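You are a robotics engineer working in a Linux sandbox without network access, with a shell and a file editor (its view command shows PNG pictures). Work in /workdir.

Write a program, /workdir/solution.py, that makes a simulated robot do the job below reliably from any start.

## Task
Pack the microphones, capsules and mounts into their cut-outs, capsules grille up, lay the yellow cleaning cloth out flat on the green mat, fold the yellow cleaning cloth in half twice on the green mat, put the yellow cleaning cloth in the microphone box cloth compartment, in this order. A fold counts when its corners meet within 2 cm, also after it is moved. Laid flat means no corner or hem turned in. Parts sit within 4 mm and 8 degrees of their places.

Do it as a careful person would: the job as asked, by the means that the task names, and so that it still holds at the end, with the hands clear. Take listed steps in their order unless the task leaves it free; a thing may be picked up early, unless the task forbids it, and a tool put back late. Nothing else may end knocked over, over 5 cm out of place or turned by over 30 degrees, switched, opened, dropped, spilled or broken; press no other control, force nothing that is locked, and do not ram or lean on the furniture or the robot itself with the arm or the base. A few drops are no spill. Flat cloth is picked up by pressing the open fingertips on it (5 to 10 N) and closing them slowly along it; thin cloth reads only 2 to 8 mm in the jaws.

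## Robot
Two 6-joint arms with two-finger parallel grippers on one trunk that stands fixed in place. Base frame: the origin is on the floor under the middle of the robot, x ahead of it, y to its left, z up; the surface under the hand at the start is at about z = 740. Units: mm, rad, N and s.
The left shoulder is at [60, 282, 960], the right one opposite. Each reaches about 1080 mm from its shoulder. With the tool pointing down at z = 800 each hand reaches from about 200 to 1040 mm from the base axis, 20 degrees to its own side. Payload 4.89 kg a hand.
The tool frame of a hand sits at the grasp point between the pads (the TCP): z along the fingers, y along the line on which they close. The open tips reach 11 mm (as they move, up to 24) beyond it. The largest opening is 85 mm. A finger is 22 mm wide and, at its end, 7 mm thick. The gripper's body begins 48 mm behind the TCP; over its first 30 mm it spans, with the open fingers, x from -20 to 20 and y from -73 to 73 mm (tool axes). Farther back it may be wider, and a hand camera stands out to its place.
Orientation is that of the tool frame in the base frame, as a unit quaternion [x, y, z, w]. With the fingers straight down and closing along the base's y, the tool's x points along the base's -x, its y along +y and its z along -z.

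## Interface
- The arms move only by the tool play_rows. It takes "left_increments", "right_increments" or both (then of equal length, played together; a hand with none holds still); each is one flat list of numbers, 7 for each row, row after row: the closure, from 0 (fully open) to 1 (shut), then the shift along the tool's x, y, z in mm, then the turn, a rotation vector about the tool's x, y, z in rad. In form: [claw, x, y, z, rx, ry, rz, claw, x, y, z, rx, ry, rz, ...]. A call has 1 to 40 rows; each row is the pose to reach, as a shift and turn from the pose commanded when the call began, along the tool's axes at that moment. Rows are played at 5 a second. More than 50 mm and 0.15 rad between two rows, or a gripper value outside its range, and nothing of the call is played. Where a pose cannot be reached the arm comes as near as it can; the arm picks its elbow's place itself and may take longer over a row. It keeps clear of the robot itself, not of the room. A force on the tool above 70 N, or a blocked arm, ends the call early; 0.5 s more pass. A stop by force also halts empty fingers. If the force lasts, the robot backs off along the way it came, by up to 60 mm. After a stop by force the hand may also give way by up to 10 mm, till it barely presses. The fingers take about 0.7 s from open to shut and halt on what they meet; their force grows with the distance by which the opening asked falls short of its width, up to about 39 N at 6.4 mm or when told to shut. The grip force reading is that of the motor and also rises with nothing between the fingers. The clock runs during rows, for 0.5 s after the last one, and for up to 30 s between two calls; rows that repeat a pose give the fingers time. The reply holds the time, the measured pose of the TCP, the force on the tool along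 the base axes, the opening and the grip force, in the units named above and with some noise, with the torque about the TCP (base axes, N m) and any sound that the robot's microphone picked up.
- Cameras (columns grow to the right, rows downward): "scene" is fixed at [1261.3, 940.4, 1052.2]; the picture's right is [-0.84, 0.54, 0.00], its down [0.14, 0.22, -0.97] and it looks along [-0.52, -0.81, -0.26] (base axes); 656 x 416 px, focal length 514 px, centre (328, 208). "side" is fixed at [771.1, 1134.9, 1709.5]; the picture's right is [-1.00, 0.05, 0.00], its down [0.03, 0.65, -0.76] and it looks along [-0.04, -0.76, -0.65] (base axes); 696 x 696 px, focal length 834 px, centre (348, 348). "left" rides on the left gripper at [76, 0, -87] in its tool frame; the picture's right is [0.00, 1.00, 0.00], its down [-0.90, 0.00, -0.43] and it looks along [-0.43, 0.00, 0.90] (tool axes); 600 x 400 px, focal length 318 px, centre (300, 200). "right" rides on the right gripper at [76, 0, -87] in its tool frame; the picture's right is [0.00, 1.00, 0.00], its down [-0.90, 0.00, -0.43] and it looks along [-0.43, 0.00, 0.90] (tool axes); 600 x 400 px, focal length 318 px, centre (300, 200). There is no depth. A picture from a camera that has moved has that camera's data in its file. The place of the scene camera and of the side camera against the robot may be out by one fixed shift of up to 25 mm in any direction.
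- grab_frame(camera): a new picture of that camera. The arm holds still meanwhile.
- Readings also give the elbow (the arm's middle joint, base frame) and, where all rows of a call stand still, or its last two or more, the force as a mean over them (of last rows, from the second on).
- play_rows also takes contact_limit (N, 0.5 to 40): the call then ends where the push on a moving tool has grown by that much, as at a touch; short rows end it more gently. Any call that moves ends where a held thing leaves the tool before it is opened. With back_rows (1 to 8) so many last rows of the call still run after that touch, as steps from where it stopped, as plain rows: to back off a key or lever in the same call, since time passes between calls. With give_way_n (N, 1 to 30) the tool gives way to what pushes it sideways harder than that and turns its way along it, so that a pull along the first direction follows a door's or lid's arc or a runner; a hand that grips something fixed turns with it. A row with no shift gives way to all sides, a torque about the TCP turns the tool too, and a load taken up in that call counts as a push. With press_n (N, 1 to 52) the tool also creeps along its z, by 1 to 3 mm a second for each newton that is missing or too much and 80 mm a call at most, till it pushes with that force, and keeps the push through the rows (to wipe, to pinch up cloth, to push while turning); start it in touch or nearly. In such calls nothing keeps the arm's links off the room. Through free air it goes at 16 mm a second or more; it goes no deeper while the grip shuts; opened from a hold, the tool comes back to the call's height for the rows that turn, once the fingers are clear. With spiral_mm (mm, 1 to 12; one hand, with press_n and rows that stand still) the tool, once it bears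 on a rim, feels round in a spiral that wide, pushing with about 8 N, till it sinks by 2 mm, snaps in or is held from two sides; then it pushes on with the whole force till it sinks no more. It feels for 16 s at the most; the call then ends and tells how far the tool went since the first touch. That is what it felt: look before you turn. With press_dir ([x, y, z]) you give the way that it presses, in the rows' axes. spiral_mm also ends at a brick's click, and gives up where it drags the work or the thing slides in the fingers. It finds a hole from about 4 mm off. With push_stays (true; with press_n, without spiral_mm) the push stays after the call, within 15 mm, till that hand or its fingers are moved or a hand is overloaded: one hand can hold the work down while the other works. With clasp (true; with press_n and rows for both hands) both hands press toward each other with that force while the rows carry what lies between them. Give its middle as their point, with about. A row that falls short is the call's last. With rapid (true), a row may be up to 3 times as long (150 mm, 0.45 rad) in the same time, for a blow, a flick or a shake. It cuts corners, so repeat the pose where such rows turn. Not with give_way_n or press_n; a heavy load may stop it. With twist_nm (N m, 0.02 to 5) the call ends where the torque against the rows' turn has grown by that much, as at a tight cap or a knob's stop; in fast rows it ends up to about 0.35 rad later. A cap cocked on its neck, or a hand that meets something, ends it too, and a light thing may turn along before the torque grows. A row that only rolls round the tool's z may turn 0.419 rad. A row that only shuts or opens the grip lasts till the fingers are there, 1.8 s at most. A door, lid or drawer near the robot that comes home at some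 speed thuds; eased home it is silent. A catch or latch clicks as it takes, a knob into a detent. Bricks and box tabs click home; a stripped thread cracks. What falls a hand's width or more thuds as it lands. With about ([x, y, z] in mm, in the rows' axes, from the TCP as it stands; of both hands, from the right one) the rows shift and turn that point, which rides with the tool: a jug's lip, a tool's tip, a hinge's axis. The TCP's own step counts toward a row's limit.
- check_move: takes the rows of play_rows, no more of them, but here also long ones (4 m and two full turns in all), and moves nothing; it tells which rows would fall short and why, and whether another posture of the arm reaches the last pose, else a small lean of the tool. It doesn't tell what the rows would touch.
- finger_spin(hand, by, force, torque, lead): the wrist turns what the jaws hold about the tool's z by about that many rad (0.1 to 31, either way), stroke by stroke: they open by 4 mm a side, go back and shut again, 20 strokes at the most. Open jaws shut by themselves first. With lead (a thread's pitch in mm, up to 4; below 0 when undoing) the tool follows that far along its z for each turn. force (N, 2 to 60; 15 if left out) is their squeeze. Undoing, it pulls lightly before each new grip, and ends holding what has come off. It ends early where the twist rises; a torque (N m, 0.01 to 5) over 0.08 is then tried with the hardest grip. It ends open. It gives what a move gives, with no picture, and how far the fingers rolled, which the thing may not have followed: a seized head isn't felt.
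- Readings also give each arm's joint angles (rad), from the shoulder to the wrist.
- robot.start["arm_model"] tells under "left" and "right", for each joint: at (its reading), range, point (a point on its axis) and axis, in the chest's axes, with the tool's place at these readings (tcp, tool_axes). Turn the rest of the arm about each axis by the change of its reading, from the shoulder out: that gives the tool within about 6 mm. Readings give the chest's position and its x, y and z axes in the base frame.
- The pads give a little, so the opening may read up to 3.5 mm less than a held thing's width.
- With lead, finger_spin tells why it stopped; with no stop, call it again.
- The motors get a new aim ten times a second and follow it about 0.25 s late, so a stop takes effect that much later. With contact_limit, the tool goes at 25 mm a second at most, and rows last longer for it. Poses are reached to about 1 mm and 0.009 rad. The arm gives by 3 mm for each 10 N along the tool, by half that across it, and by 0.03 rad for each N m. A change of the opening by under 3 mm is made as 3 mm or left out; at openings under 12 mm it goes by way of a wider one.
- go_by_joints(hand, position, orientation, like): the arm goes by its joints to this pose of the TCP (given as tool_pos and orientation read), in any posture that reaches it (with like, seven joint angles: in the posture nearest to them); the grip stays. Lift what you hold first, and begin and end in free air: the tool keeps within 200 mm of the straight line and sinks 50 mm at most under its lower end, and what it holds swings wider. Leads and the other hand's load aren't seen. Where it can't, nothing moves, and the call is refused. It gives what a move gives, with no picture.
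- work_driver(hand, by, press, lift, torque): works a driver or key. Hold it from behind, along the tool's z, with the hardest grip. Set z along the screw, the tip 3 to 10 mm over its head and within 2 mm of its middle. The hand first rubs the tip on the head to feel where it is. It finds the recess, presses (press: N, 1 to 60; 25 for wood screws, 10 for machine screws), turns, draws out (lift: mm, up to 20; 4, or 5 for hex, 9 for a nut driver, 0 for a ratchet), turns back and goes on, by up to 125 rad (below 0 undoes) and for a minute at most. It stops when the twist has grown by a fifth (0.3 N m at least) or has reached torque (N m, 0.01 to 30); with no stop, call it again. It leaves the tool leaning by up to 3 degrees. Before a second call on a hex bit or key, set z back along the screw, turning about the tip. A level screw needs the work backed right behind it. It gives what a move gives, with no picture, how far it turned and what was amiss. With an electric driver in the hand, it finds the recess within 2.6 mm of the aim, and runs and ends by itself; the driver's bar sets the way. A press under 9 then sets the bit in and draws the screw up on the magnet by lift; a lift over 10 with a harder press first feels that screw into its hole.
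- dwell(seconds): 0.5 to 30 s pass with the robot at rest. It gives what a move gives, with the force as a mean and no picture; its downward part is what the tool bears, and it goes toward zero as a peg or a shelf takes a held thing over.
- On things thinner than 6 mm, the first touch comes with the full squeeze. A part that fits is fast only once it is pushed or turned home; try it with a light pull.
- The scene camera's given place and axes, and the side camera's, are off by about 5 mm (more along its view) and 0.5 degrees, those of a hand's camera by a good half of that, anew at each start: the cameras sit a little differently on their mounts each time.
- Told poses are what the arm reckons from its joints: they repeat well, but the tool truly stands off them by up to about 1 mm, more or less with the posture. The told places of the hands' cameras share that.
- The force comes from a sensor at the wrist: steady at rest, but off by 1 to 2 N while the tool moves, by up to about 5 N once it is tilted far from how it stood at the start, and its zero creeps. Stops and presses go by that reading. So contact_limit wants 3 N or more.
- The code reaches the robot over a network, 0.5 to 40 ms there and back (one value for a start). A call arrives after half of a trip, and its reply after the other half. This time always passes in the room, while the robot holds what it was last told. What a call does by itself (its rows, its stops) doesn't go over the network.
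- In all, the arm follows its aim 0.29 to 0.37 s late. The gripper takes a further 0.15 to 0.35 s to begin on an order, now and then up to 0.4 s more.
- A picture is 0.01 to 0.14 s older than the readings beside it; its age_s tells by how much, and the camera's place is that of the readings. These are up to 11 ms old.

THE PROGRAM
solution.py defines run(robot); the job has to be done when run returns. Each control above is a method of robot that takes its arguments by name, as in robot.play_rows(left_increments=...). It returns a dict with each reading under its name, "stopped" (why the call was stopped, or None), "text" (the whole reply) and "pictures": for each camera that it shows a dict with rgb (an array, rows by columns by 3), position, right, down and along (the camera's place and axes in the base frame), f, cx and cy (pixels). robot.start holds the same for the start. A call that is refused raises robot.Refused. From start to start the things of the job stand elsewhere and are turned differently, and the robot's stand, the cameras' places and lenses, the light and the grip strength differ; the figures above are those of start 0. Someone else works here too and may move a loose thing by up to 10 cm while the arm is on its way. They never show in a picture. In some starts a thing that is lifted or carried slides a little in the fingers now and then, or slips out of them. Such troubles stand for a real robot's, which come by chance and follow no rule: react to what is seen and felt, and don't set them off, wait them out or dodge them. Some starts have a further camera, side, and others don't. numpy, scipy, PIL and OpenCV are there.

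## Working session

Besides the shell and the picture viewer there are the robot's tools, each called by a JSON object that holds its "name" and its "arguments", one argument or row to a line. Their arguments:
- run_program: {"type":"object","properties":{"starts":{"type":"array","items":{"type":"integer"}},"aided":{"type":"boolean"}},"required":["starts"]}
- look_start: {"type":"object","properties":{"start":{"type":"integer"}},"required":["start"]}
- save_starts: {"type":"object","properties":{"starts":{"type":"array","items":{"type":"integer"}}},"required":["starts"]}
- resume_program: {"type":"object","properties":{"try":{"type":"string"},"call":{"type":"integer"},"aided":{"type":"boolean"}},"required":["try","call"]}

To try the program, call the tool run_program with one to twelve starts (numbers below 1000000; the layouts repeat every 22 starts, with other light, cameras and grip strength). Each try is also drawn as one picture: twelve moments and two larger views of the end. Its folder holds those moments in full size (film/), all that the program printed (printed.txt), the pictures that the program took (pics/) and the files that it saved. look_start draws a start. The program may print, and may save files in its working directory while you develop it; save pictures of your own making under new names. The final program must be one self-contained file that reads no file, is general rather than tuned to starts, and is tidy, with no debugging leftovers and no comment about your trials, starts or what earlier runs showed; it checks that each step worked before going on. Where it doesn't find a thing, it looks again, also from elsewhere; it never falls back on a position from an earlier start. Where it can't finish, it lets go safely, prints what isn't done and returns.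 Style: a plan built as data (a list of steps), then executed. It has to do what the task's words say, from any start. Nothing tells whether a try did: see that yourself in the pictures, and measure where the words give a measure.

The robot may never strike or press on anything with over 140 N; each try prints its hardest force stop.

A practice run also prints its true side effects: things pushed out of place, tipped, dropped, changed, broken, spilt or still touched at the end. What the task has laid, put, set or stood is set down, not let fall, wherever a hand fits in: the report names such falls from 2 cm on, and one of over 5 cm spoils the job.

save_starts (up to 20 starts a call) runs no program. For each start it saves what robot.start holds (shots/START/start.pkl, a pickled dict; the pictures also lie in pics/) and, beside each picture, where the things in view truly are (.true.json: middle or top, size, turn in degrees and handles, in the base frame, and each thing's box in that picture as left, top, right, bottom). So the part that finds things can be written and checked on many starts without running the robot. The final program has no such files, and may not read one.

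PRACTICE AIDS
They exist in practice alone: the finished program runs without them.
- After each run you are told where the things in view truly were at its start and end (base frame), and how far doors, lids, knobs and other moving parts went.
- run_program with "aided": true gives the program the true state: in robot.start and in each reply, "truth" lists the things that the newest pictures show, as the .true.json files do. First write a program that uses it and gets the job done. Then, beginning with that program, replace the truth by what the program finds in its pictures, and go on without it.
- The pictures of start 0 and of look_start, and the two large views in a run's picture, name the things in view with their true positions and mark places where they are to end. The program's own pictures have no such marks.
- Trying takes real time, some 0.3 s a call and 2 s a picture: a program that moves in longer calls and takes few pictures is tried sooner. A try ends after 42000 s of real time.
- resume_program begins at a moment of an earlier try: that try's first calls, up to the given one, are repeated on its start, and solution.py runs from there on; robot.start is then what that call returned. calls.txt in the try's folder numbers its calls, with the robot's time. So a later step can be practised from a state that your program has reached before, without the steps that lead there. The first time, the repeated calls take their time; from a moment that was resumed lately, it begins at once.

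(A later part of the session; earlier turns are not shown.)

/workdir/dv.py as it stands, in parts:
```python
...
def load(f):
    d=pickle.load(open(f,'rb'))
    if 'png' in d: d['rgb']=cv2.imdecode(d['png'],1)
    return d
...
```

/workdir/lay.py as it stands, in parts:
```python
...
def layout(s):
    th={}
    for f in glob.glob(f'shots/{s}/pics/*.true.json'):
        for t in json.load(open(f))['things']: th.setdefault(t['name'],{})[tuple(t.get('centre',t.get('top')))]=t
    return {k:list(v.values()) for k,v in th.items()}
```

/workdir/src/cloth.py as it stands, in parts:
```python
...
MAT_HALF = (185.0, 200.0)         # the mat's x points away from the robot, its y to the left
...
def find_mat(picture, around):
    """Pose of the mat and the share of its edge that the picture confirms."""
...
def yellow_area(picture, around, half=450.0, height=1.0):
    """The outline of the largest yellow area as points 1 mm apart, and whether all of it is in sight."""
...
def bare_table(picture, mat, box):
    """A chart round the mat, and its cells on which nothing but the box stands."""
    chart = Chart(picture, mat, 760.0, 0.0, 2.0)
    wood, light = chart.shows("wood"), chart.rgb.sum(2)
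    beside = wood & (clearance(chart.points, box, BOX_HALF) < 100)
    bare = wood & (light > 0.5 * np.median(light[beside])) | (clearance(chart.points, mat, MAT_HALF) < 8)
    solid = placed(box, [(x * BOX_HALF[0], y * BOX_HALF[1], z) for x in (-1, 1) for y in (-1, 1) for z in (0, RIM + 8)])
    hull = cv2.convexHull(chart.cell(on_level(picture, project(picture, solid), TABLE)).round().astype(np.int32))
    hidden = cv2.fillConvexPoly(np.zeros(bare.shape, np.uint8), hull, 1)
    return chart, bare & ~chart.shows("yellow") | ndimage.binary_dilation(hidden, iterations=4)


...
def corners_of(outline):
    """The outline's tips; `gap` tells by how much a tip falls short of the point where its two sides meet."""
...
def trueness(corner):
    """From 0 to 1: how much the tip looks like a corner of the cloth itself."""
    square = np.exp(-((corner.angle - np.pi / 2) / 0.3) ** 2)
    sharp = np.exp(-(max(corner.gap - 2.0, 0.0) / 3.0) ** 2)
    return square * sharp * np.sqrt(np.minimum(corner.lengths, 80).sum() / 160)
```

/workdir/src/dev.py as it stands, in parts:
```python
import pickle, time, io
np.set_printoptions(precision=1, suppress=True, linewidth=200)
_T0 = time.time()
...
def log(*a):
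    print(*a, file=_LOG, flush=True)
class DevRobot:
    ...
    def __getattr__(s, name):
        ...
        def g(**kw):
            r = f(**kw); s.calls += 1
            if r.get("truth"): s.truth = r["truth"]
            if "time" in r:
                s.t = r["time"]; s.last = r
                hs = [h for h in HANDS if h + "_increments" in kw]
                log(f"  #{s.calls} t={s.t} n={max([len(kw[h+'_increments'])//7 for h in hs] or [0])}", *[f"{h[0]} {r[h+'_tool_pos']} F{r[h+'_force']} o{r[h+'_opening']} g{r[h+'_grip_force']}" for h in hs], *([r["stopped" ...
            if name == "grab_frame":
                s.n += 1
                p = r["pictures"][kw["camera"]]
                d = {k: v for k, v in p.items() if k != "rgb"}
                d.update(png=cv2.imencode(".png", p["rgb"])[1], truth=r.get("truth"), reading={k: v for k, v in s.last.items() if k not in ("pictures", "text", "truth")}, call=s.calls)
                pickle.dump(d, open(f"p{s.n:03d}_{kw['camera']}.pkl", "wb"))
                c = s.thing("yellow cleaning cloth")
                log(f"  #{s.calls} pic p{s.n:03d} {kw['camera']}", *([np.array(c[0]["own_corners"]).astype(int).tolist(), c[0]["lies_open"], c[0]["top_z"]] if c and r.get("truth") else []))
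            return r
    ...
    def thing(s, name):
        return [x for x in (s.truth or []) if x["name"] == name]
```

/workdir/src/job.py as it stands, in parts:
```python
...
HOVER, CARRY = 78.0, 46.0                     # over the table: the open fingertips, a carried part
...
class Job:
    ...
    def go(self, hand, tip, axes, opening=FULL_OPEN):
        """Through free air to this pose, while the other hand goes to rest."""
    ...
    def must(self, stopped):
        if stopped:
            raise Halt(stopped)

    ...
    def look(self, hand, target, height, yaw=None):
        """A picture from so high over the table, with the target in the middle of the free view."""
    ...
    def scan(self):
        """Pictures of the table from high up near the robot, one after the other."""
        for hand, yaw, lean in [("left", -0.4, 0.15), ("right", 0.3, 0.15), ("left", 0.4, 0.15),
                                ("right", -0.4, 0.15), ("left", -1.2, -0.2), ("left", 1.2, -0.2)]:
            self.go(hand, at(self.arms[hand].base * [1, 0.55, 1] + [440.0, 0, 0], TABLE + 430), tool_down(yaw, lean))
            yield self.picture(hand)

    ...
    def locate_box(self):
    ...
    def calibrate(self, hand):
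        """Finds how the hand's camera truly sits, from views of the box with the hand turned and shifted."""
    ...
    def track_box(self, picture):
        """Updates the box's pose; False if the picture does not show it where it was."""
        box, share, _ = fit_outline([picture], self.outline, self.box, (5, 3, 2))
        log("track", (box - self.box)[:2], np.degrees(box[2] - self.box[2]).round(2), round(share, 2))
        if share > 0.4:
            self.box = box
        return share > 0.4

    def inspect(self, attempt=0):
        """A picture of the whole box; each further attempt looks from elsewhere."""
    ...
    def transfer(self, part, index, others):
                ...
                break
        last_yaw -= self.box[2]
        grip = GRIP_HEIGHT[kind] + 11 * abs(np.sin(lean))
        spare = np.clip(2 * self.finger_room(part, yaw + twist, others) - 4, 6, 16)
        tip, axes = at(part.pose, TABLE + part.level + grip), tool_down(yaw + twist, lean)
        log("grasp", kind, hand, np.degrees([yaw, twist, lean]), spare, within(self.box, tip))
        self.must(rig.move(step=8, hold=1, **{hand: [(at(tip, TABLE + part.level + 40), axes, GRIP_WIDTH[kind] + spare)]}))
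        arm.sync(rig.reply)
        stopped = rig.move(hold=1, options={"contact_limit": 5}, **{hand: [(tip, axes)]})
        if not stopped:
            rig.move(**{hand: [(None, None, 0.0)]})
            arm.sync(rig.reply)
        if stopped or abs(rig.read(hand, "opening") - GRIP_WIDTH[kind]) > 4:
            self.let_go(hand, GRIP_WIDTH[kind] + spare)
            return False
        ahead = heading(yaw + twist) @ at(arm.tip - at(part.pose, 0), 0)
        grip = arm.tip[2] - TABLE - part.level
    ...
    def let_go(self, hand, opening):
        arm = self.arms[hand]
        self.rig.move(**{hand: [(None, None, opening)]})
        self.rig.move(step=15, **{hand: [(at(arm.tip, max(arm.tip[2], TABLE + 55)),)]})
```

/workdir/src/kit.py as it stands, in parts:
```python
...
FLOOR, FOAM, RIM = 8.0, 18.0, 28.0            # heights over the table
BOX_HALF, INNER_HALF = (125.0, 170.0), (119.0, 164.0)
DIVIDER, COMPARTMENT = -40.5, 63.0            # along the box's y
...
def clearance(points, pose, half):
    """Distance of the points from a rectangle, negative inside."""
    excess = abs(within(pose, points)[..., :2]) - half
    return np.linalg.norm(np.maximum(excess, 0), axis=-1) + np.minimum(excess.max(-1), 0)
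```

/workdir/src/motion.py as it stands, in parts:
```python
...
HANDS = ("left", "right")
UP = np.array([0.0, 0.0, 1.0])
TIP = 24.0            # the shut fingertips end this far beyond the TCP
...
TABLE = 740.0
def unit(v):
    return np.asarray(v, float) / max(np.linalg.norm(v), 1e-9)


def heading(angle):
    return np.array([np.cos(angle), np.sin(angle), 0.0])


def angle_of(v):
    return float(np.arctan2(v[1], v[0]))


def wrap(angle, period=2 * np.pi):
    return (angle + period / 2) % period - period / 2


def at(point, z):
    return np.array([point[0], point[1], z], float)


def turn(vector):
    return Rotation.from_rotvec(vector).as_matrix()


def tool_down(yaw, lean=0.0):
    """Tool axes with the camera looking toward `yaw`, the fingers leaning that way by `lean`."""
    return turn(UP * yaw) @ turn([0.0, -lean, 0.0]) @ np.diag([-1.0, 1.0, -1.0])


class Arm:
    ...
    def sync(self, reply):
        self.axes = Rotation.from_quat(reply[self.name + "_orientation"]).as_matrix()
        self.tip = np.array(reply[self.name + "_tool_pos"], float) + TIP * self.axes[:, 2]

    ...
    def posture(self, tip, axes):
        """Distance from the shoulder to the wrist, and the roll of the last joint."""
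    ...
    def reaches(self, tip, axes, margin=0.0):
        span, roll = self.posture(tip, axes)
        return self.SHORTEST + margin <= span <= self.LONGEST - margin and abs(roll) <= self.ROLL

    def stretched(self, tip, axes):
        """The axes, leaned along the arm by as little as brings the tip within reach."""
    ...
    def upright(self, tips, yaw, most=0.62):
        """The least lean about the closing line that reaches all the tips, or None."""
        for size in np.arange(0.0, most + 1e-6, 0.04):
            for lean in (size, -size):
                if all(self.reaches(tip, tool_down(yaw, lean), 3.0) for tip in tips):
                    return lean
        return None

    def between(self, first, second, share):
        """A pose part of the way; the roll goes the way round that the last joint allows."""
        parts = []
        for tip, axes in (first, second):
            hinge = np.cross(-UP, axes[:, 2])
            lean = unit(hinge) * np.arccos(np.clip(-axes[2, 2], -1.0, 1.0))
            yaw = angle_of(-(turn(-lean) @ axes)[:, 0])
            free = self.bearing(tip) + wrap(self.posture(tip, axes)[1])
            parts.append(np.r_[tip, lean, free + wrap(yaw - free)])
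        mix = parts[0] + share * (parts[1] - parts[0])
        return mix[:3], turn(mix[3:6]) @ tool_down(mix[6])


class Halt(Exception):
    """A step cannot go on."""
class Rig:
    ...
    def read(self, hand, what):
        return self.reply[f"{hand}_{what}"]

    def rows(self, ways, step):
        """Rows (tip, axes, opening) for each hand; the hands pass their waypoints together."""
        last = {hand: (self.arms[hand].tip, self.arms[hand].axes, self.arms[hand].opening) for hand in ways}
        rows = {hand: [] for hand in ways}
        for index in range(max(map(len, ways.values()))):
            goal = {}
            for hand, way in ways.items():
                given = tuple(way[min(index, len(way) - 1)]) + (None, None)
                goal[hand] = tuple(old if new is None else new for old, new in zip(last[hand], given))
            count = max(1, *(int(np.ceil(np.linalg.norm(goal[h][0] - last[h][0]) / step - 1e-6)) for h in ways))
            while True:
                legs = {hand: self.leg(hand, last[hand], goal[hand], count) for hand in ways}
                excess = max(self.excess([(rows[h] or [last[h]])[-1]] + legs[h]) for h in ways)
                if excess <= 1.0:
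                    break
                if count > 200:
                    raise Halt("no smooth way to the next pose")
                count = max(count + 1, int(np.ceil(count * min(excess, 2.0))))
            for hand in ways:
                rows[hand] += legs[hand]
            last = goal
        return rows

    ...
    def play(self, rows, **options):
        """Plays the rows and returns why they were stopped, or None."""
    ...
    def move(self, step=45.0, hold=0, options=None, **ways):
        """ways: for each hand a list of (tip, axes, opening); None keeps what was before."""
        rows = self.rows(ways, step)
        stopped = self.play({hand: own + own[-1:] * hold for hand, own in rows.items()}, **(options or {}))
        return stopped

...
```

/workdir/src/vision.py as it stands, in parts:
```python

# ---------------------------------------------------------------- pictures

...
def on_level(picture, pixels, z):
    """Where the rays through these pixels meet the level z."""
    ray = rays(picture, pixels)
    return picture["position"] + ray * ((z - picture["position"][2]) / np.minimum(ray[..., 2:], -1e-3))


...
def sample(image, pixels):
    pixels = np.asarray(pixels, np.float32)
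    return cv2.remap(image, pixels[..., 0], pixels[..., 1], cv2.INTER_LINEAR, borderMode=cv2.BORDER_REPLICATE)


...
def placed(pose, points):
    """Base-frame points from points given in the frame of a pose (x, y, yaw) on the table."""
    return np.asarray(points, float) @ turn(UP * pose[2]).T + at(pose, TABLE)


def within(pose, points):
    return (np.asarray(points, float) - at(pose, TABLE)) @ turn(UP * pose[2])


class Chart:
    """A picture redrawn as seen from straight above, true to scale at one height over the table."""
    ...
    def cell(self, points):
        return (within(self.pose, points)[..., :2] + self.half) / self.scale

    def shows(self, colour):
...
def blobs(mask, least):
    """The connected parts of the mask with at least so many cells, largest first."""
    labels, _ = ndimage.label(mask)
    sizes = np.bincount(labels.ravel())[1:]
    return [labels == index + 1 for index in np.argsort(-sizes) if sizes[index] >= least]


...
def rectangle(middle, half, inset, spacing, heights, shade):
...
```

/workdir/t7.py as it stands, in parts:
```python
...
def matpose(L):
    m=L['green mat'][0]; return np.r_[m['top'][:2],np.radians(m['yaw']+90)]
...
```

View /workdir/v/a.jpg

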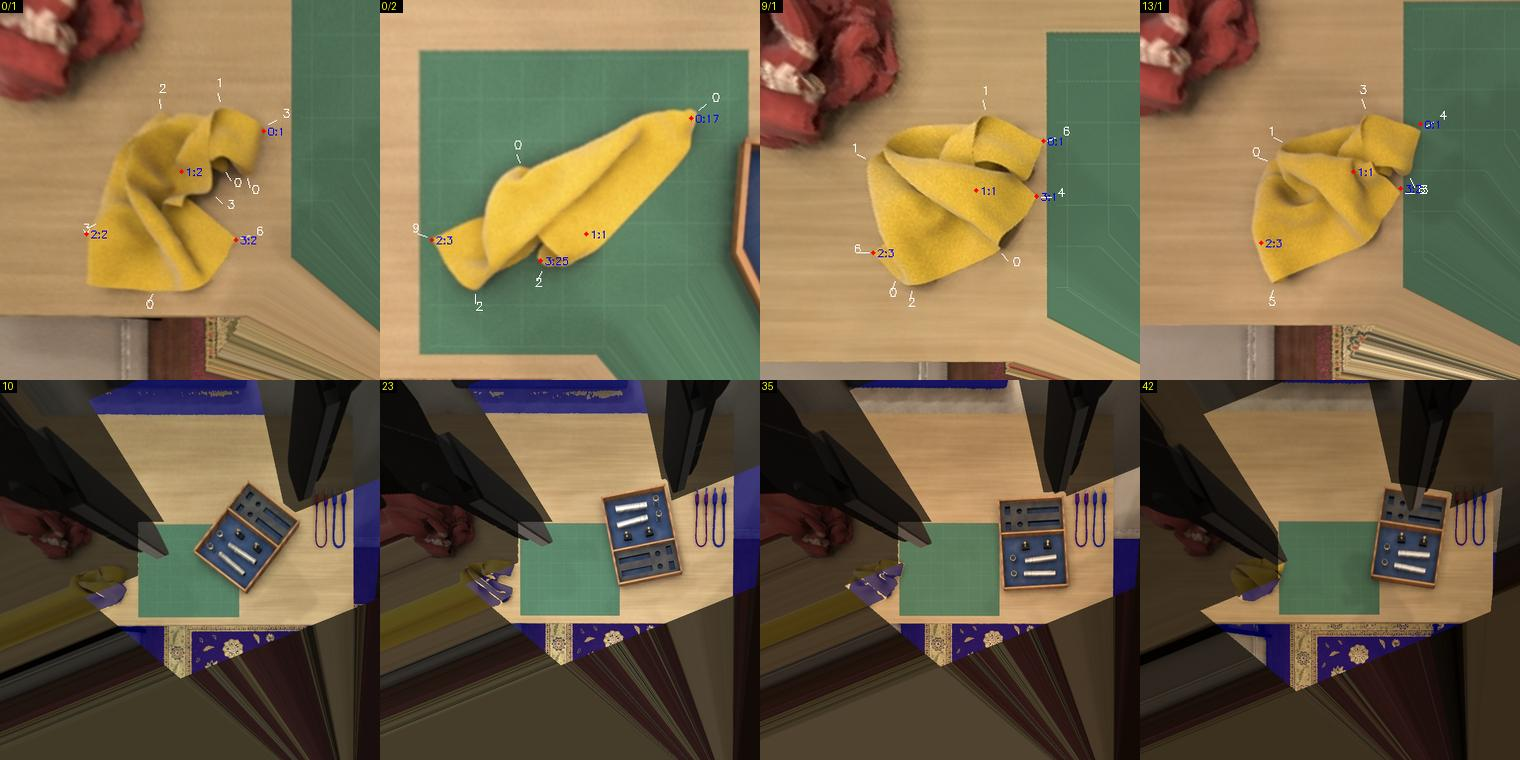

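```bash
cd /workdir && python - <<'E'
c=open('src/cloth.py').read()
c=c.replace('''    wood, light = chart.shows("wood"), chart.rgb.sum(2)
    beside = wood & (clearance(chart.points, box, BOX_HALF) < 100)
    bare = wood & (light > 0.5 * np.median(light[beside])) | (clearance(chart.points, mat, MAT_HALF) < 8)
''','''    wood, light, warmth = chart.shows("wood"), chart.rgb.sum(2), cv2.blur(chart.hue[..., 0] - chart.hue[..., 2], (3, 3))
    beside = wood & (clearance(chart.points, box, BOX_HALF) < 100)
    bare = wood & (light > 0.5 * np.median(light[beside])) & (warmth > 0.7 * np.median(warmth[beside]))
    bare |= clearance(chart.points, mat, MAT_HALF) < 8
''')
open('src/cloth.py','w').write(c)
m=open('src/motion.py').read()
if 'def body' not in m:
    m=m.replace('''    def between(self, first''','''    def body(self, tip, axes):
        """Balls (x, y, z, radius) that stand for the fingers, the camera, the wrist and the forearm."""
        balls = [np.r_[tip - back * axes[:, 2], radius] for back, radius in ((15, 25), (70, 45), (130, 50), (200, 50), (270, 55))]
        balls.append(np.r_[tip + axes @ [76.0, 0.0, -87.0 - TIP], 30.0])
        wrist = balls[4][:3]
        return np.array(balls + [np.r_[at(wrist + share * (self.base - wrist), wrist[2]), 55.0] for share in (0.15, 0.3, 0.5)])

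    def between(self, first''')
    m=m.replace('''    def rows(self, ways, step):''','''    def room(self, left, right):
        """The gap between the two arms in these poses (tip, axes)."""
        one, other = self.arms["left"].body(*left)[:, None], self.arms["right"].body(*right)
        return (np.linalg.norm(one[..., :3] - other[:, :3], axis=2) - one[..., 3] - other[:, 3]).min()

    def rows(self, ways, step):''')
open('src/motion.py','w').write(m)
E
cat > src/job2.py <<'E'


Stance = namedtuple("Stance", "cost tip yaw lean")


class Job2(Job):
    mat = None
    cloth = None
    home = None

    def on_mat(self, x, y, z=0.0):
        return placed(self.mat, [x, y, z])

    def locate_mat(self):
        for picture in self.scan():
            chart = Chart(picture, np.array([650.0, 0, 0]), 700.0, 0.0, 5.0)
            for green in blobs(chart.shows("green"), 400)[:1]:
                around = chart.points[green].mean(0)
                mat, share = find_mat(self.look("left", around, 560), around)
                log("mat", mat, share)
                if share > 0.45:
                    self.mat = mat
                    return
        raise Halt("the mat is not to be seen")

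    # ------------------------------------------------------------ moving the box

    def parking(self):
        """The nearest pose for the box, over bare table, that leaves the mat free and the compartment within reach."""
        bare = False
        for x, y in ((20, -330), (300, -300)):
            chart, seen = bare_table(self.look("right", self.on_mat(x, y), 540), self.mat, self.box)
            bare = bare | seen
        room = chart.scale * ndimage.distance_transform_edt(~ndimage.binary_propagation(
            ndimage.binary_opening(~bare, np.ones((2, 1))) | ndimage.binary_opening(~bare, np.ones((1, 2))), mask=~bare))
        rim = np.c_[np.array(rectangle((0, 0), BOX_HALF, 0, 25, (0, 0), "red"))[:, :2], np.zeros(44)]
        shifts = np.array([self.on_mat(x, y) - self.on_mat(0, 0) for x in range(-300, 451, 15) for y in range(-330, 100, 15)])
        best, least = None, np.inf
        for twist in np.radians(np.arange(-60, 61, 10)):
            def swept(points, share):
                return placed(self.box + [0, 0, share * twist], points) + share * shifts[:, None]

            cost = np.linalg.norm(shifts, axis=1) + 200 * abs(twist)
            for share in (0.25, 0.5, 0.75, 1.0):
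                cells = chart.cell(swept(rim, share))
                cost += 20 * np.maximum(14 * min(1, 2 * share) - sample(room.astype(np.float32), cells), 0).sum(1)
            x, y, _ = np.moveaxis(within(self.mat, swept(rim, 1.0)), 2, 0)
            cost += 10 * np.maximum(np.minimum(y + 235, 270 - x), 0).max(1)
            middle = swept([[0, COMPARTMENT, 0]], 1.0)[:, 0, :2]
            cost += 3 * sum(np.maximum(np.linalg.norm(middle - arm.base[:2], axis=1) - 820, 0) for arm in self.arms.values())
            if cost.min() < least:
                best, least = self.box + np.r_[shifts[cost.argmin(), :2], twist], cost.min()
        log("parking", within(self.mat, at(best, 0))[:2], (best - self.box)[:2], np.degrees(best[2] - self.box[2]), least)
        return best

    def shift_box(self, goal, tolerance):
        """Slides the box by its divider to this pose."""
        for attempt in range(5):
            self.inspect(attempt)
            goal = np.r_[goal[:2], self.box[2] + wrap(goal[2] - self.box[2])]
            miss = np.linalg.norm((goal - self.box)[:2]) + 150 * abs(goal[2] - self.box[2])
            log("box miss", miss)
            if miss < tolerance:
                return

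            def pose(box, side, lean):
                return placed(box, [0, DIVIDER, FOAM + 2.5 + 11 * abs(np.sin(lean))]), tool_down(box[2] + side, lean)

            choices = []
            for hand, arm in self.arms.items():
                for side in (0, np.pi):
                    for lean in np.arange(-0.5, 0.51, 0.05):
                        poses = [pose(self.box + share * (goal - self.box), side, lean) for share in (0, 0.33, 0.67, 1)]
                        rolls = np.array([arm.posture(*each)[1] for each in poses])
                        if np.ptp(rolls) < 2.5 and all(arm.reaches(tip + UP * rise, axes, 6) for tip, axes in poses for rise in (0, 55)):
                            choices.append((6 * abs(lean) + 0.1 * abs(rolls).max() + 0.8 * (hand not in self.errors), hand, side, lean))
            if not choices:
                break
            _, hand, side, lean = min(choices)
            tip, axes = pose(self.box, side, lean)
            self.go(hand, at(tip, TABLE + HOVER), axes)
            if hand in self.errors and not self.track_box(self.picture(hand)):
                continue
            tip, axes = pose(self.box, side, lean)
            self.must(self.rig.move(step=10, hold=1, **{hand: [(at(tip, TABLE + 48), axes, 24.0)]}))
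            if not self.rig.move(options={"contact_limit": 5}, **{hand: [(tip,)]}):
                self.rig.move(**{hand: [(None, None, 0.0)]})
                if 1.0 < self.rig.read(hand, "opening") < 8.0:
                    self.rig.move(step=12, hold=1, **{hand: [pose(goal, side, lean)]})
                    self.box = goal
            self.let_go(hand, 24.0)
        raise Halt("the box does not come to its place")

    # ------------------------------------------------------------ the cloth

    def see_cloth(self):
        """The outline of the whole cloth, seen from above."""
        around = self.on_mat(0, 100) if self.cloth is None else self.cloth
        for attempt in range(6):
            picture = self.look("left", around, 540 + 25 * attempt, self.mat[2] + (0.7 if attempt % 2 else 0.0))
            outline, whole = yellow_area(picture, around)
            if outline is None:
                around = self.on_mat(*[(0, 300), (200, 0), (-100, -200)][attempt % 3])
                continue
            self.cloth = (outline.min(0) + outline.max(0)) / 2
            if whole and np.linalg.norm(self.cloth - around) < 120:
                return outline
            around = self.cloth
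        raise Halt("the cloth is not to be seen")

    def stances(self, hand, corner, closing, inset, width):
        """Ways to stand on the corner with both fingertips level, closing about along this direction."""
        arm, found = self.arms[hand], []
        for swing in np.radians(np.arange(-90, 91, 7.5)):
            line = heading(angle_of(corner.out) + swing)
            for side in (np.pi / 2, -np.pi / 2):
                yaw = angle_of(line) + side
                tip = at(corner.point - corner.out * inset + line * width / 2, TABLE)
                lean = arm.upright([tip, tip + UP * 60], yaw)
                if lean is not None:
                    tip = tip + heading(yaw) * np.clip(40 * lean, -5, 5) + UP * (11 * abs(np.sin(lean)) - 0.6)
                    cost = (abs(wrap(angle_of(line) - closing)) + 2 * max(0, abs(swing) - 0.8) + 1.2 * abs(lean)
                            + 0.05 * abs(arm.posture(tip, tool_down(yaw, lean))[1]))
                    found.append(Stance(cost, tip, yaw, lean))
        return sorted(found, key=lambda stance: stance.cost)

    def pinch(self, stances, width, steps, force=8):
        """Presses the open fingertips on the cloth and shuts them; tells which hands hold it."""
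        rig = self.rig
        poses = {hand: (stance.tip, tool_down(stance.yaw, stance.lean)) for hand, stance in stances.items()}
        self.must(rig.move(**{hand: [(tip + UP * 75, axes, width), (tip + UP * 25,), (tip + UP * 8,), (tip + UP * 3,)]
                              for hand, (tip, axes) in poses.items()}))
        openings = [width] * 4 + list(np.linspace(width, 0, steps + 1)[1:])
        rig.play({hand: [(tip + UP * 3, axes, opening) for opening in openings] for hand, (tip, axes) in poses.items()}, press_n=force)
        rig.move(step=8, hold=1, **{hand: [(self.arms[hand].tip + UP * 16,)] for hand in poses})
        for hand in poses:
            self.arms[hand].sync(rig.reply)
        return [hand for hand in poses if self.holds(hand)]

    def holds(self, hand):
        return self.rig.read(hand, "opening") > 0.25

    def low(self, hand, point, axes, height, opening=0.0):
        """The tip over this point at which the lowest edge of the fingers is so high over the table."""
        axes = self.arms[hand].stretched(at(point, TABLE + height), axes)
        return at(point, TABLE + height + 11 * abs(axes[2, 0]) + (7 + opening / 2) * abs(axes[2, 1]))
E
cat > exp9.py <<'E'

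import random
def release(job,plans):
    rig=job.rig; rows={}
    for hand,(kind,out,h) in plans.items():
        a=job.arms[hand]; t=a.tip
        if kind=='sweep':
            P=[(job.low(hand,t+out*k,a.axes,h,14),14) for k in (0,0,0,0,6,12,19,26,34)]
            P+=[(P[-1][0]+UP*k,14) for k in (10,35,75)]
        else:
            P=[(job.low(hand,t,a.axes,h,o),o) for o in (36,)*7]
            P+=[(P[-1][0]+UP*k,36) for k in (3,8,18,40,75)]
        ax=a.axes; r=[]
        for p,o in P: ax=a.stretched(p,ax); r.append((p,ax,o))
        rows[hand]=r
    rig.play(rows)
def drop(job,hands):
    job.rig.move(**{h:[(None,None,36.)] for h in hands}); job.rig.move(**{h:[(job.arms[h].tip+UP*70,)] for h in hands})
def fetch(job,corners,rnd):
    c=max(corners,key=lambda c:trueness(c)-max(0,np.linalg.norm((c.point-job.arms['left'].base)[:2])-900)/250+0.05*rnd.random()-(0 if job.stances('left',c,0,16,24) else 9))
    st=job.stances('left',c,angle_of(c.out),16,24)[0]
    log('FETCH',within(job.mat,c.point),trueness(c),np.degrees([st.lean,wrap(st.yaw-angle_of(c.out))]))
    if not job.pinch({'left':st},24,2): drop(job,['left']); return
    a=job.arms['left']; goal=job.on_mat(-10,-185); d=unit(at(goal-a.tip,0))
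    ax=tool_down(st.yaw+np.clip(wrap(angle_of(d)-angle_of(c.out)),-1,1))
    job.rig.move(step=30,left=[(at(a.tip+d*30,TABLE+35),),(at(goal-d*30,TABLE+35),ax),(job.low('left',goal,ax,4),)])
    release(job,{'left':('plain',d,4)}); job.cloth=goal-d*180
def choose(job,outline,corners,rnd):
    best=[]
    for r in corners:
        if np.linalg.norm((r.point-job.arms['right'].base)[:2])>1000: continue
        for l in corners:
            if np.linalg.norm((l.point-job.arms['left'].base)[:2])>1010: continue
            d=np.linalg.norm(l.point-r.point)
            if d<90 or job.rig.room((l.point,tool_down(0)),(r.point,tool_down(np.pi)))<-25: continue
            e=(l.point-r.point)/d
            hem=max(h@e for h in r.hems)>0.95 and max(-h@e for h in l.hems)>0.95 and 270<d<312
            tr,tl=trueness(r),trueness(l)
            best.append((tr+tl+tr*tl*hem+0.3*hem+0.3*min(d,295)/295-0.9*np.clip((d-312)/30,0,1)+0.15*rnd.random()+0.2*(e@heading(job.mat[2]+np.pi/2)),r,l,hem))
    return sorted(best,key=lambda b:-b[0])
def spread(job,pairs,rnd):
    rig=job.rig; X=heading(job.mat[2]); Y=np.cross(UP,X)
    par={h:dict(delta=rnd.choice([0,45]),D=rnd.choice([11,15,20]),rel=rnd.choice(['sweep','plain']),h=rnd.choice([2.5,5])) for h in HANDS}
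    steps=rnd.choice([1,3]); sense=rnd.choice([1,-1])
    if not job.arms['left'].reaches(job.on_mat(-250,100,330),tool_down(job.mat[2]),120): sense=-1
    for _,r,l,hem in pairs:
        cs={'right':r,'left':l}; e=unit(at(l.point-r.point,0)); n=np.cross(e,UP); n*=np.sign(n@(r.out+l.out)+1e-9)
        phi=wrap(angle_of(Y)-angle_of(e)); opts={}
        for h,c in cs.items():
            s=np.sign(wrap(angle_of(c.out)-angle_of(n)))
            arm=job.arms[h]; opts[h]=[]
            for st in job.stances(h,c,angle_of(c.out)-s*np.radians(45-par[h]['delta']),par[h]['D'],24):
                rel=np.clip(wrap(st.yaw+np.pi/2-angle_of(n),np.pi),-0.8,0.8)
                r0=arm.posture(st.tip,tool_down(st.yaw,st.lean))[1]
                rs=[arm.posture(job.on_mat(x,100 if h=='left' else -195,z),tool_down(st.yaw+phi-rel+k))[1] for x,z,k in((-250,330,0),(200,330,0),(100,0,rel),(100,0,-rel),(-180,0,rel),(-180,0,-rel))]
                if max(map(abs,rs))<2.85 and max(abs(q-r0) for q in rs)<2.8: opts[h].append((st,rel))
        two=[(a[0].cost+b[0].cost,a,b) for a in opts['left'][:12] for b in opts['right'][:12] if rig.room(*[(s.tip,tool_down(s.yaw,s.lean)) for s in(a[0],b[0])])>5]
        if two: break
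    else: return False
    _,a,b=min(two,key=lambda t:t[0]); st={'left':a[0],'right':b[0]}; rel={'left':a[1],'right':b[1]}
    flipped=(turn(UP*phi)@n)@X*sense<0
    T=job.rig.robot.thing('yellow cleaning cloth'); T=np.array(T[0]['own_corners']) if T else np.zeros((4,3))
    for h in HANDS:
        dd=np.linalg.norm((T-cs[h].point)[:,:2],axis=1); par[h].update(true=int(dd.argmin()),err=round(dd.min(),1),tz=T[dd.argmin(),2]-740,t=round(trueness(cs[h]),2),lean=round(np.degrees(st[h].lean)),d=round(np.degrees(rel[h])))
    info=dict(par=par,steps=steps,sense=sense,flipped=bool(flipped),hem=bool(hem),phi=round(np.degrees(phi)),pic0=rig.robot.n)
    held=job.pinch(st,24,steps)
    info['o']=[rig.read(h,'opening') for h in HANDS]
    rig.picture('left'); rig.picture('right')
    for k in (1,2):
        miss=[h for h in HANDS if h not in held]
        if not miss: break
        drop(job,miss)
        held+=job.pinch({h:st[h]._replace(tip=st[h].tip-cs[h].out*6*k) for h in miss},24+4*k,3)
        info['retry%d'%k]=(miss,[rig.read(h,'opening') for h in miss])
    if len(held)<2:
        drop(job,HANDS); log('CYCLE',info); return True
    L,R=job.arms['left'],job.arms['right']; W=min(np.linalg.norm(L.tip-R.tip),400); W=max(W-8,150)
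    hang={h:tool_down(st[h].yaw+phi-rel[h]) for h in HANDS}; last={h:tool_down(st[h].yaw+phi-rel[h]*(2 if flipped else 0)) for h in HANDS}
    near=next(x for x in np.arange(-175,-90,10.) if L.reaches(job.on_mat(x,100,0),tool_down(0),60) or x>-100)
    yr=-188.
    if sense>0: xh,xe=-255.,near+285
    else:
        xe=near; xh=next(x for x in np.arange(near+430,0,-10.) if all(a.reaches(p,a.stretched(p,hang[a.name])) for a,p in((L,job.on_mat(x,yr+max(W,295)+10,335)),(R,job.on_mat(x,yr,335)))) or x<=10)
    ways=lambda pts:{h:[(job.on_mat(x,yr+W*(h=='left'),z),ax[h]) for x,z,ax in pts] for h in HANDS}
    w=ways([(xh,335,hang)])
    rig.move(step=40,**{h:[(job.arms[h].tip+UP*130,)]+w[h] for h in HANDS})
    s=rig.move(step=4,options={'contact_limit':3},left=[(job.on_mat(xh,yr+410,335),)])
    W=np.linalg.norm(L.tip-R.tip)-4; info.update(W=round(W),xh=xh,o2=[rig.read(h,'opening') for h in HANDS])
    rig.move(hold=1,**ways([(xh,335,hang)])); rig.picture('scene')
    path=[(-245,200,hang),(-150,100,hang),(xe-60,45,last)] if sense>0 else [(xh-5,310,hang),(xe+60,45,last)]
    w=ways(path)
    for h in HANDS: w[h]+=[(job.low(h,job.on_mat(xe-sense*k,yr+W*(h=='left')),last[h],z),last[h]) for k,z in((18,16),(0,par[h]['h']))]
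    rig.move(step=32,hold=1,**w)
    info['o3']=[rig.read(h,'opening') for h in HANDS]
    rig.picture('left'); rig.picture('right')
    outs={h:unit(at(last[h][:,1],0))*np.sign(last[h][:,1]@X*sense) for h in HANDS}
    release(job,{h:(par[h]['rel'],outs[h],par[h]['h']) for h in HANDS})
    info['pic1']=rig.robot.n+1; log('CYCLE',info)
    job.cloth=job.on_mat(near+142,yr+W/2)
    return True
def main(robot):
    job=Job2(robot); rnd=random.Random(int(robot.start['pictures']['left']['rgb'].sum()))
    job.locate_box(); job.calibrate('left'); job.locate_mat()
    job.shift_box(job.parking(),15)
    n=0
    for it in range(10):
        outline=job.see_cloth(); corners=corners_of(outline)
        if n>=5 or robot.t>420: break
        pairs=choose(job,outline,corners,rnd)
        if pairs and spread(job,pairs,rnd): n+=1
        else: fetch(job,corners,rnd)
def run(robot):
    try: main(DevRobot(robot))
    except Exception as e:
        import traceback; log(traceback.format_exc()); print('EXC',repr(e)[:100])
E
cat > mk.sh <<'E'
#!/bin/sh
cd /workdir; cat src/motion.py src/vision.py src/kit.py src/cloth.py src/job.py src/job2.py src/dev.py "$@" > solution.py
E
./mk.sh exp9.py && cat > fake2.py <<'E'
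"""Dry run: kinematic robot, painted world (table, mat, box taken from truth, polygon cloth)."""
import sys,os,runpy,pickle,numpy as np,cv2,dv
from fake import Fake,Rot
from lay import layout
from t7 import matpose
class Fake2(Fake):
    def __init__(s,n):
        s.start=pickle.load(open(f'/workdir/shots/{n}/start.pkl','rb')); L=layout(n); s.T=[t for v in L.values() for t in v]; s.start['truth']=s.T; s.cur=dict(s.start); s.t=0
        s.mat=matpose(L); b=L['microphone box'][0]; s.box=np.r_[b['centre'][:2],np.radians(b['yaw'])]
        s.poly=np.array([(10,232),(-40,300),(-120,440),(-170,380),(-120,266)],float)
    def grab_frame(s,camera):
        p=dict(s.start['pictures'].get(camera,s.start['pictures']['scene']))
        if camera in('left','right'):
            A=Rot.from_quat(s.cur[camera+'_orientation']).as_matrix()
            p.update(position=s.cur[camera+'_tool_pos']+A@[76,0,-87],right=A[:,1],down=A@dv.unit([-.9,0,-.43]),along=A@dv.unit([-.43,0,.9]))
            w=dv.on_level(p,np.dstack(np.meshgrid(np.arange(600),np.arange(400))),740.); q=dv.within(s.mat,w); x,y=q[...,0],q[...,1]
            im=np.zeros((400,600,3),np.uint8); im[:]=(90,30,30); im[(x>-220)&(x<610)&(y>-655)]=(200,160,115)
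            im[(abs(x)<185)&(abs(y)<200)]=(70,115,85); im[(x>90)&(x<300)&(y>-625)&(y<-505)]=(150,20,20)
            im[dv.clearance(w,s.box,dv.BOX_HALF)<0]=(40,50,90)
            M=np.zeros((1200,1200),np.uint8); cv2.fillPoly(M,[(s.poly+600).round().astype(np.int32)],255)
            im[dv.sample(M,q[...,:2]+600)>127]=(225,180,60); p['rgb']=im
        return {'pictures':{camera:p},'truth':s.T,'stopped':None}
def square(x0,y0,a=295,b=295): return np.array([(x0,y0),(x0+a,y0),(x0+a,y0+b),(x0,y0+b)],float)
if __name__=='__main__':
  for n in sys.argv[1:]:
    f=Fake2(int(n)); os.makedirs('/tmp/f',exist_ok=True); os.chdir('/tmp/f'); os.environ['W']='1.5'
    src=open('/workdir/solution.py').read(); G={}; exec(compile(src,'/workdir/solution.py','exec'),G)
    J=G['Job2']
    def lb(j): j.box=f.box.copy()
    def cal(j,h): j.errors[h]=np.zeros(6)
    def insp(j,a=0): f.box=j.box; return j.look('left',j.box,340)
    J.locate_box=lb; J.calibrate=cal; J.inspect=insp; J.track_box=lambda j,p:True
    see=J.see_cloth; k=[0]
    def see2(j):
        if k[0]: f.poly=square(-180,-195) if n!='15' else square(-110,-195)
        k[0]+=1; return see(j)
    J.see_cloth=see2
    G['run'](f); print(n,'ok',round(f.t)); os.system('grep -E "^(parking|Trace|  File|[A-Za-z]*Error|Halt)" /tmp/f/log.txt; grep -c CYCLE /tmp/f/log.txt'); os.chdir('/workdir')
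E
python fake2.py 0 7 15 10 20; grep -E "CYCLE|FETCH" /tmp/f/log.txt | head -3
```

```text
parking [ -85.  -347.2] [-10.6  10.6] 0.0 712.1115987327344
5
parking [  24.5 -344.8] [ -63.7 -106. ] 59.999999999999986 515.8078979669406
5
parking [ 122.9 -368. ] [ 30. -90.] 29.999999999999993 256.13282750893967
5
parking [ 160.7 -355.1] [ -52.9 -116.7] 40.00000000000001 342.9018471877447
5
parking [ 162.6 -362.6] [ 10.6 -74.2] 10.000000000000002 109.90658503988658
5
0 ok 197
7 ok 211
15 ok 181
10 ok 209
20 ok 206
FETCH [-120.9  264.8    1. ] 0.004344273490696413 [  0. -90.]
CYCLE {'par': {'left': {'delta': 0, 'D': 20, 'rel': 'plain', 'h': 5, 'true': 3, 'err': np.float64(163.7), 'tz': np.float64(1.0), 't': np.float64(1.0), 'lean': 0, 'd': 0}, 'right': {'delta': 0, 'D': 11, 'rel': 'plain', 'h': 2.5, 'true': 3, 'err': np.float64(407.6), 'tz': np.float64(1.0), 't': np.float64(1.0), 'lean': 0, 'd': 1}}, 'steps': 1, 'sense': -1, 'flipped': False, 'hem': True, 'phi': 0, 'pic0': 9, 'o': [1.5, 1.5], 'W': 406, 'xh': np.float64(225.0), 'o2': [1.5, 1.5], 'o3': [1.5, 1.5], 'pic1': 15}
CYCLE {'par': {'left': {'delta': 45, 'D': 15, 'rel': 'plain', 'h': 2.5, 'true': 3, 'err': np.float64(163.4), 'tz': np.float64(1.0), 't': np.float64(1.0), 'lean': 0, 'd': -45}, 'right': {'delta': 45, 'D': 11, 'rel': 'plain', 'h': 2.5, 'true': 3, 'err': np.float64(408.0), 'tz': np.float64(1.0), 't': np.float64(0.99), 'lean': 0, 'd': 44}}, 'steps': 1, 'sense': 1, 'flipped': True, 'hem': True, 'phi': 0, 'pic0': 15, 'o': [1.5, 1.5], 'W': 406, 'xh': -255.0, 'o2': [1.5, 1.5], 'o3': [1.5, 1.5], 'pic1': 21}
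```

```bash
cd /workdir && python - <<'E'
c=open('src/job2.py').read()
c=c.replace('''        for x, y in ((20, -330), (300, -300)):
            chart, seen = bare_table(self.look("right", self.on_mat(x, y), 540), self.mat, self.box)''','''        for y in (-500, -230):
            picture = self.look("right", self.on_mat(100, y), 520, self.mat[2] + np.pi / 2)
            chart, seen = bare_table(picture, self.mat, self.box)''')
open('src/job2.py','w').write(c)
d=open('src/dev.py').read()
d=d.replace("linewidth=200)","linewidth=200, legacy='1.25')")
open('src/dev.py','w').write(d)
E
./mk.sh exp9.py; python fake2.py 0 6 17 12 14 15 2 | grep -v '^5$' | cut -c1-80
```

```text
parking [ -55.  -422.2] [-42.4 -63.6] 0.0 76.48529270389177
parking [ -24.1 -362.1] [-106.1 -106.1] 10.000000000000002 184.90658503988655
parking [ -45.4 -416.1] [-127.4 -169.6] 0.0 212.1320343559643
parking [ -31.1 -434.5] [-159.   -74.4] 20.000000000000004 245.3836687405675
parking [  21.2 -346.8] [-74.2 -74.2] 60.00000000000001 475.77085692311493
parking [  92.9 -368. ] [  0. -90.] 29.999999999999993 201.90716422555394
parking [ 116.4 -362.6] [ -74.3 -116.6] -20.000000000000004 253.65254194948096
0 ok 205
6 ok 208
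17 ok 209
12 ok 214
14 ok 209
15 ok 181
2 ok 214
```

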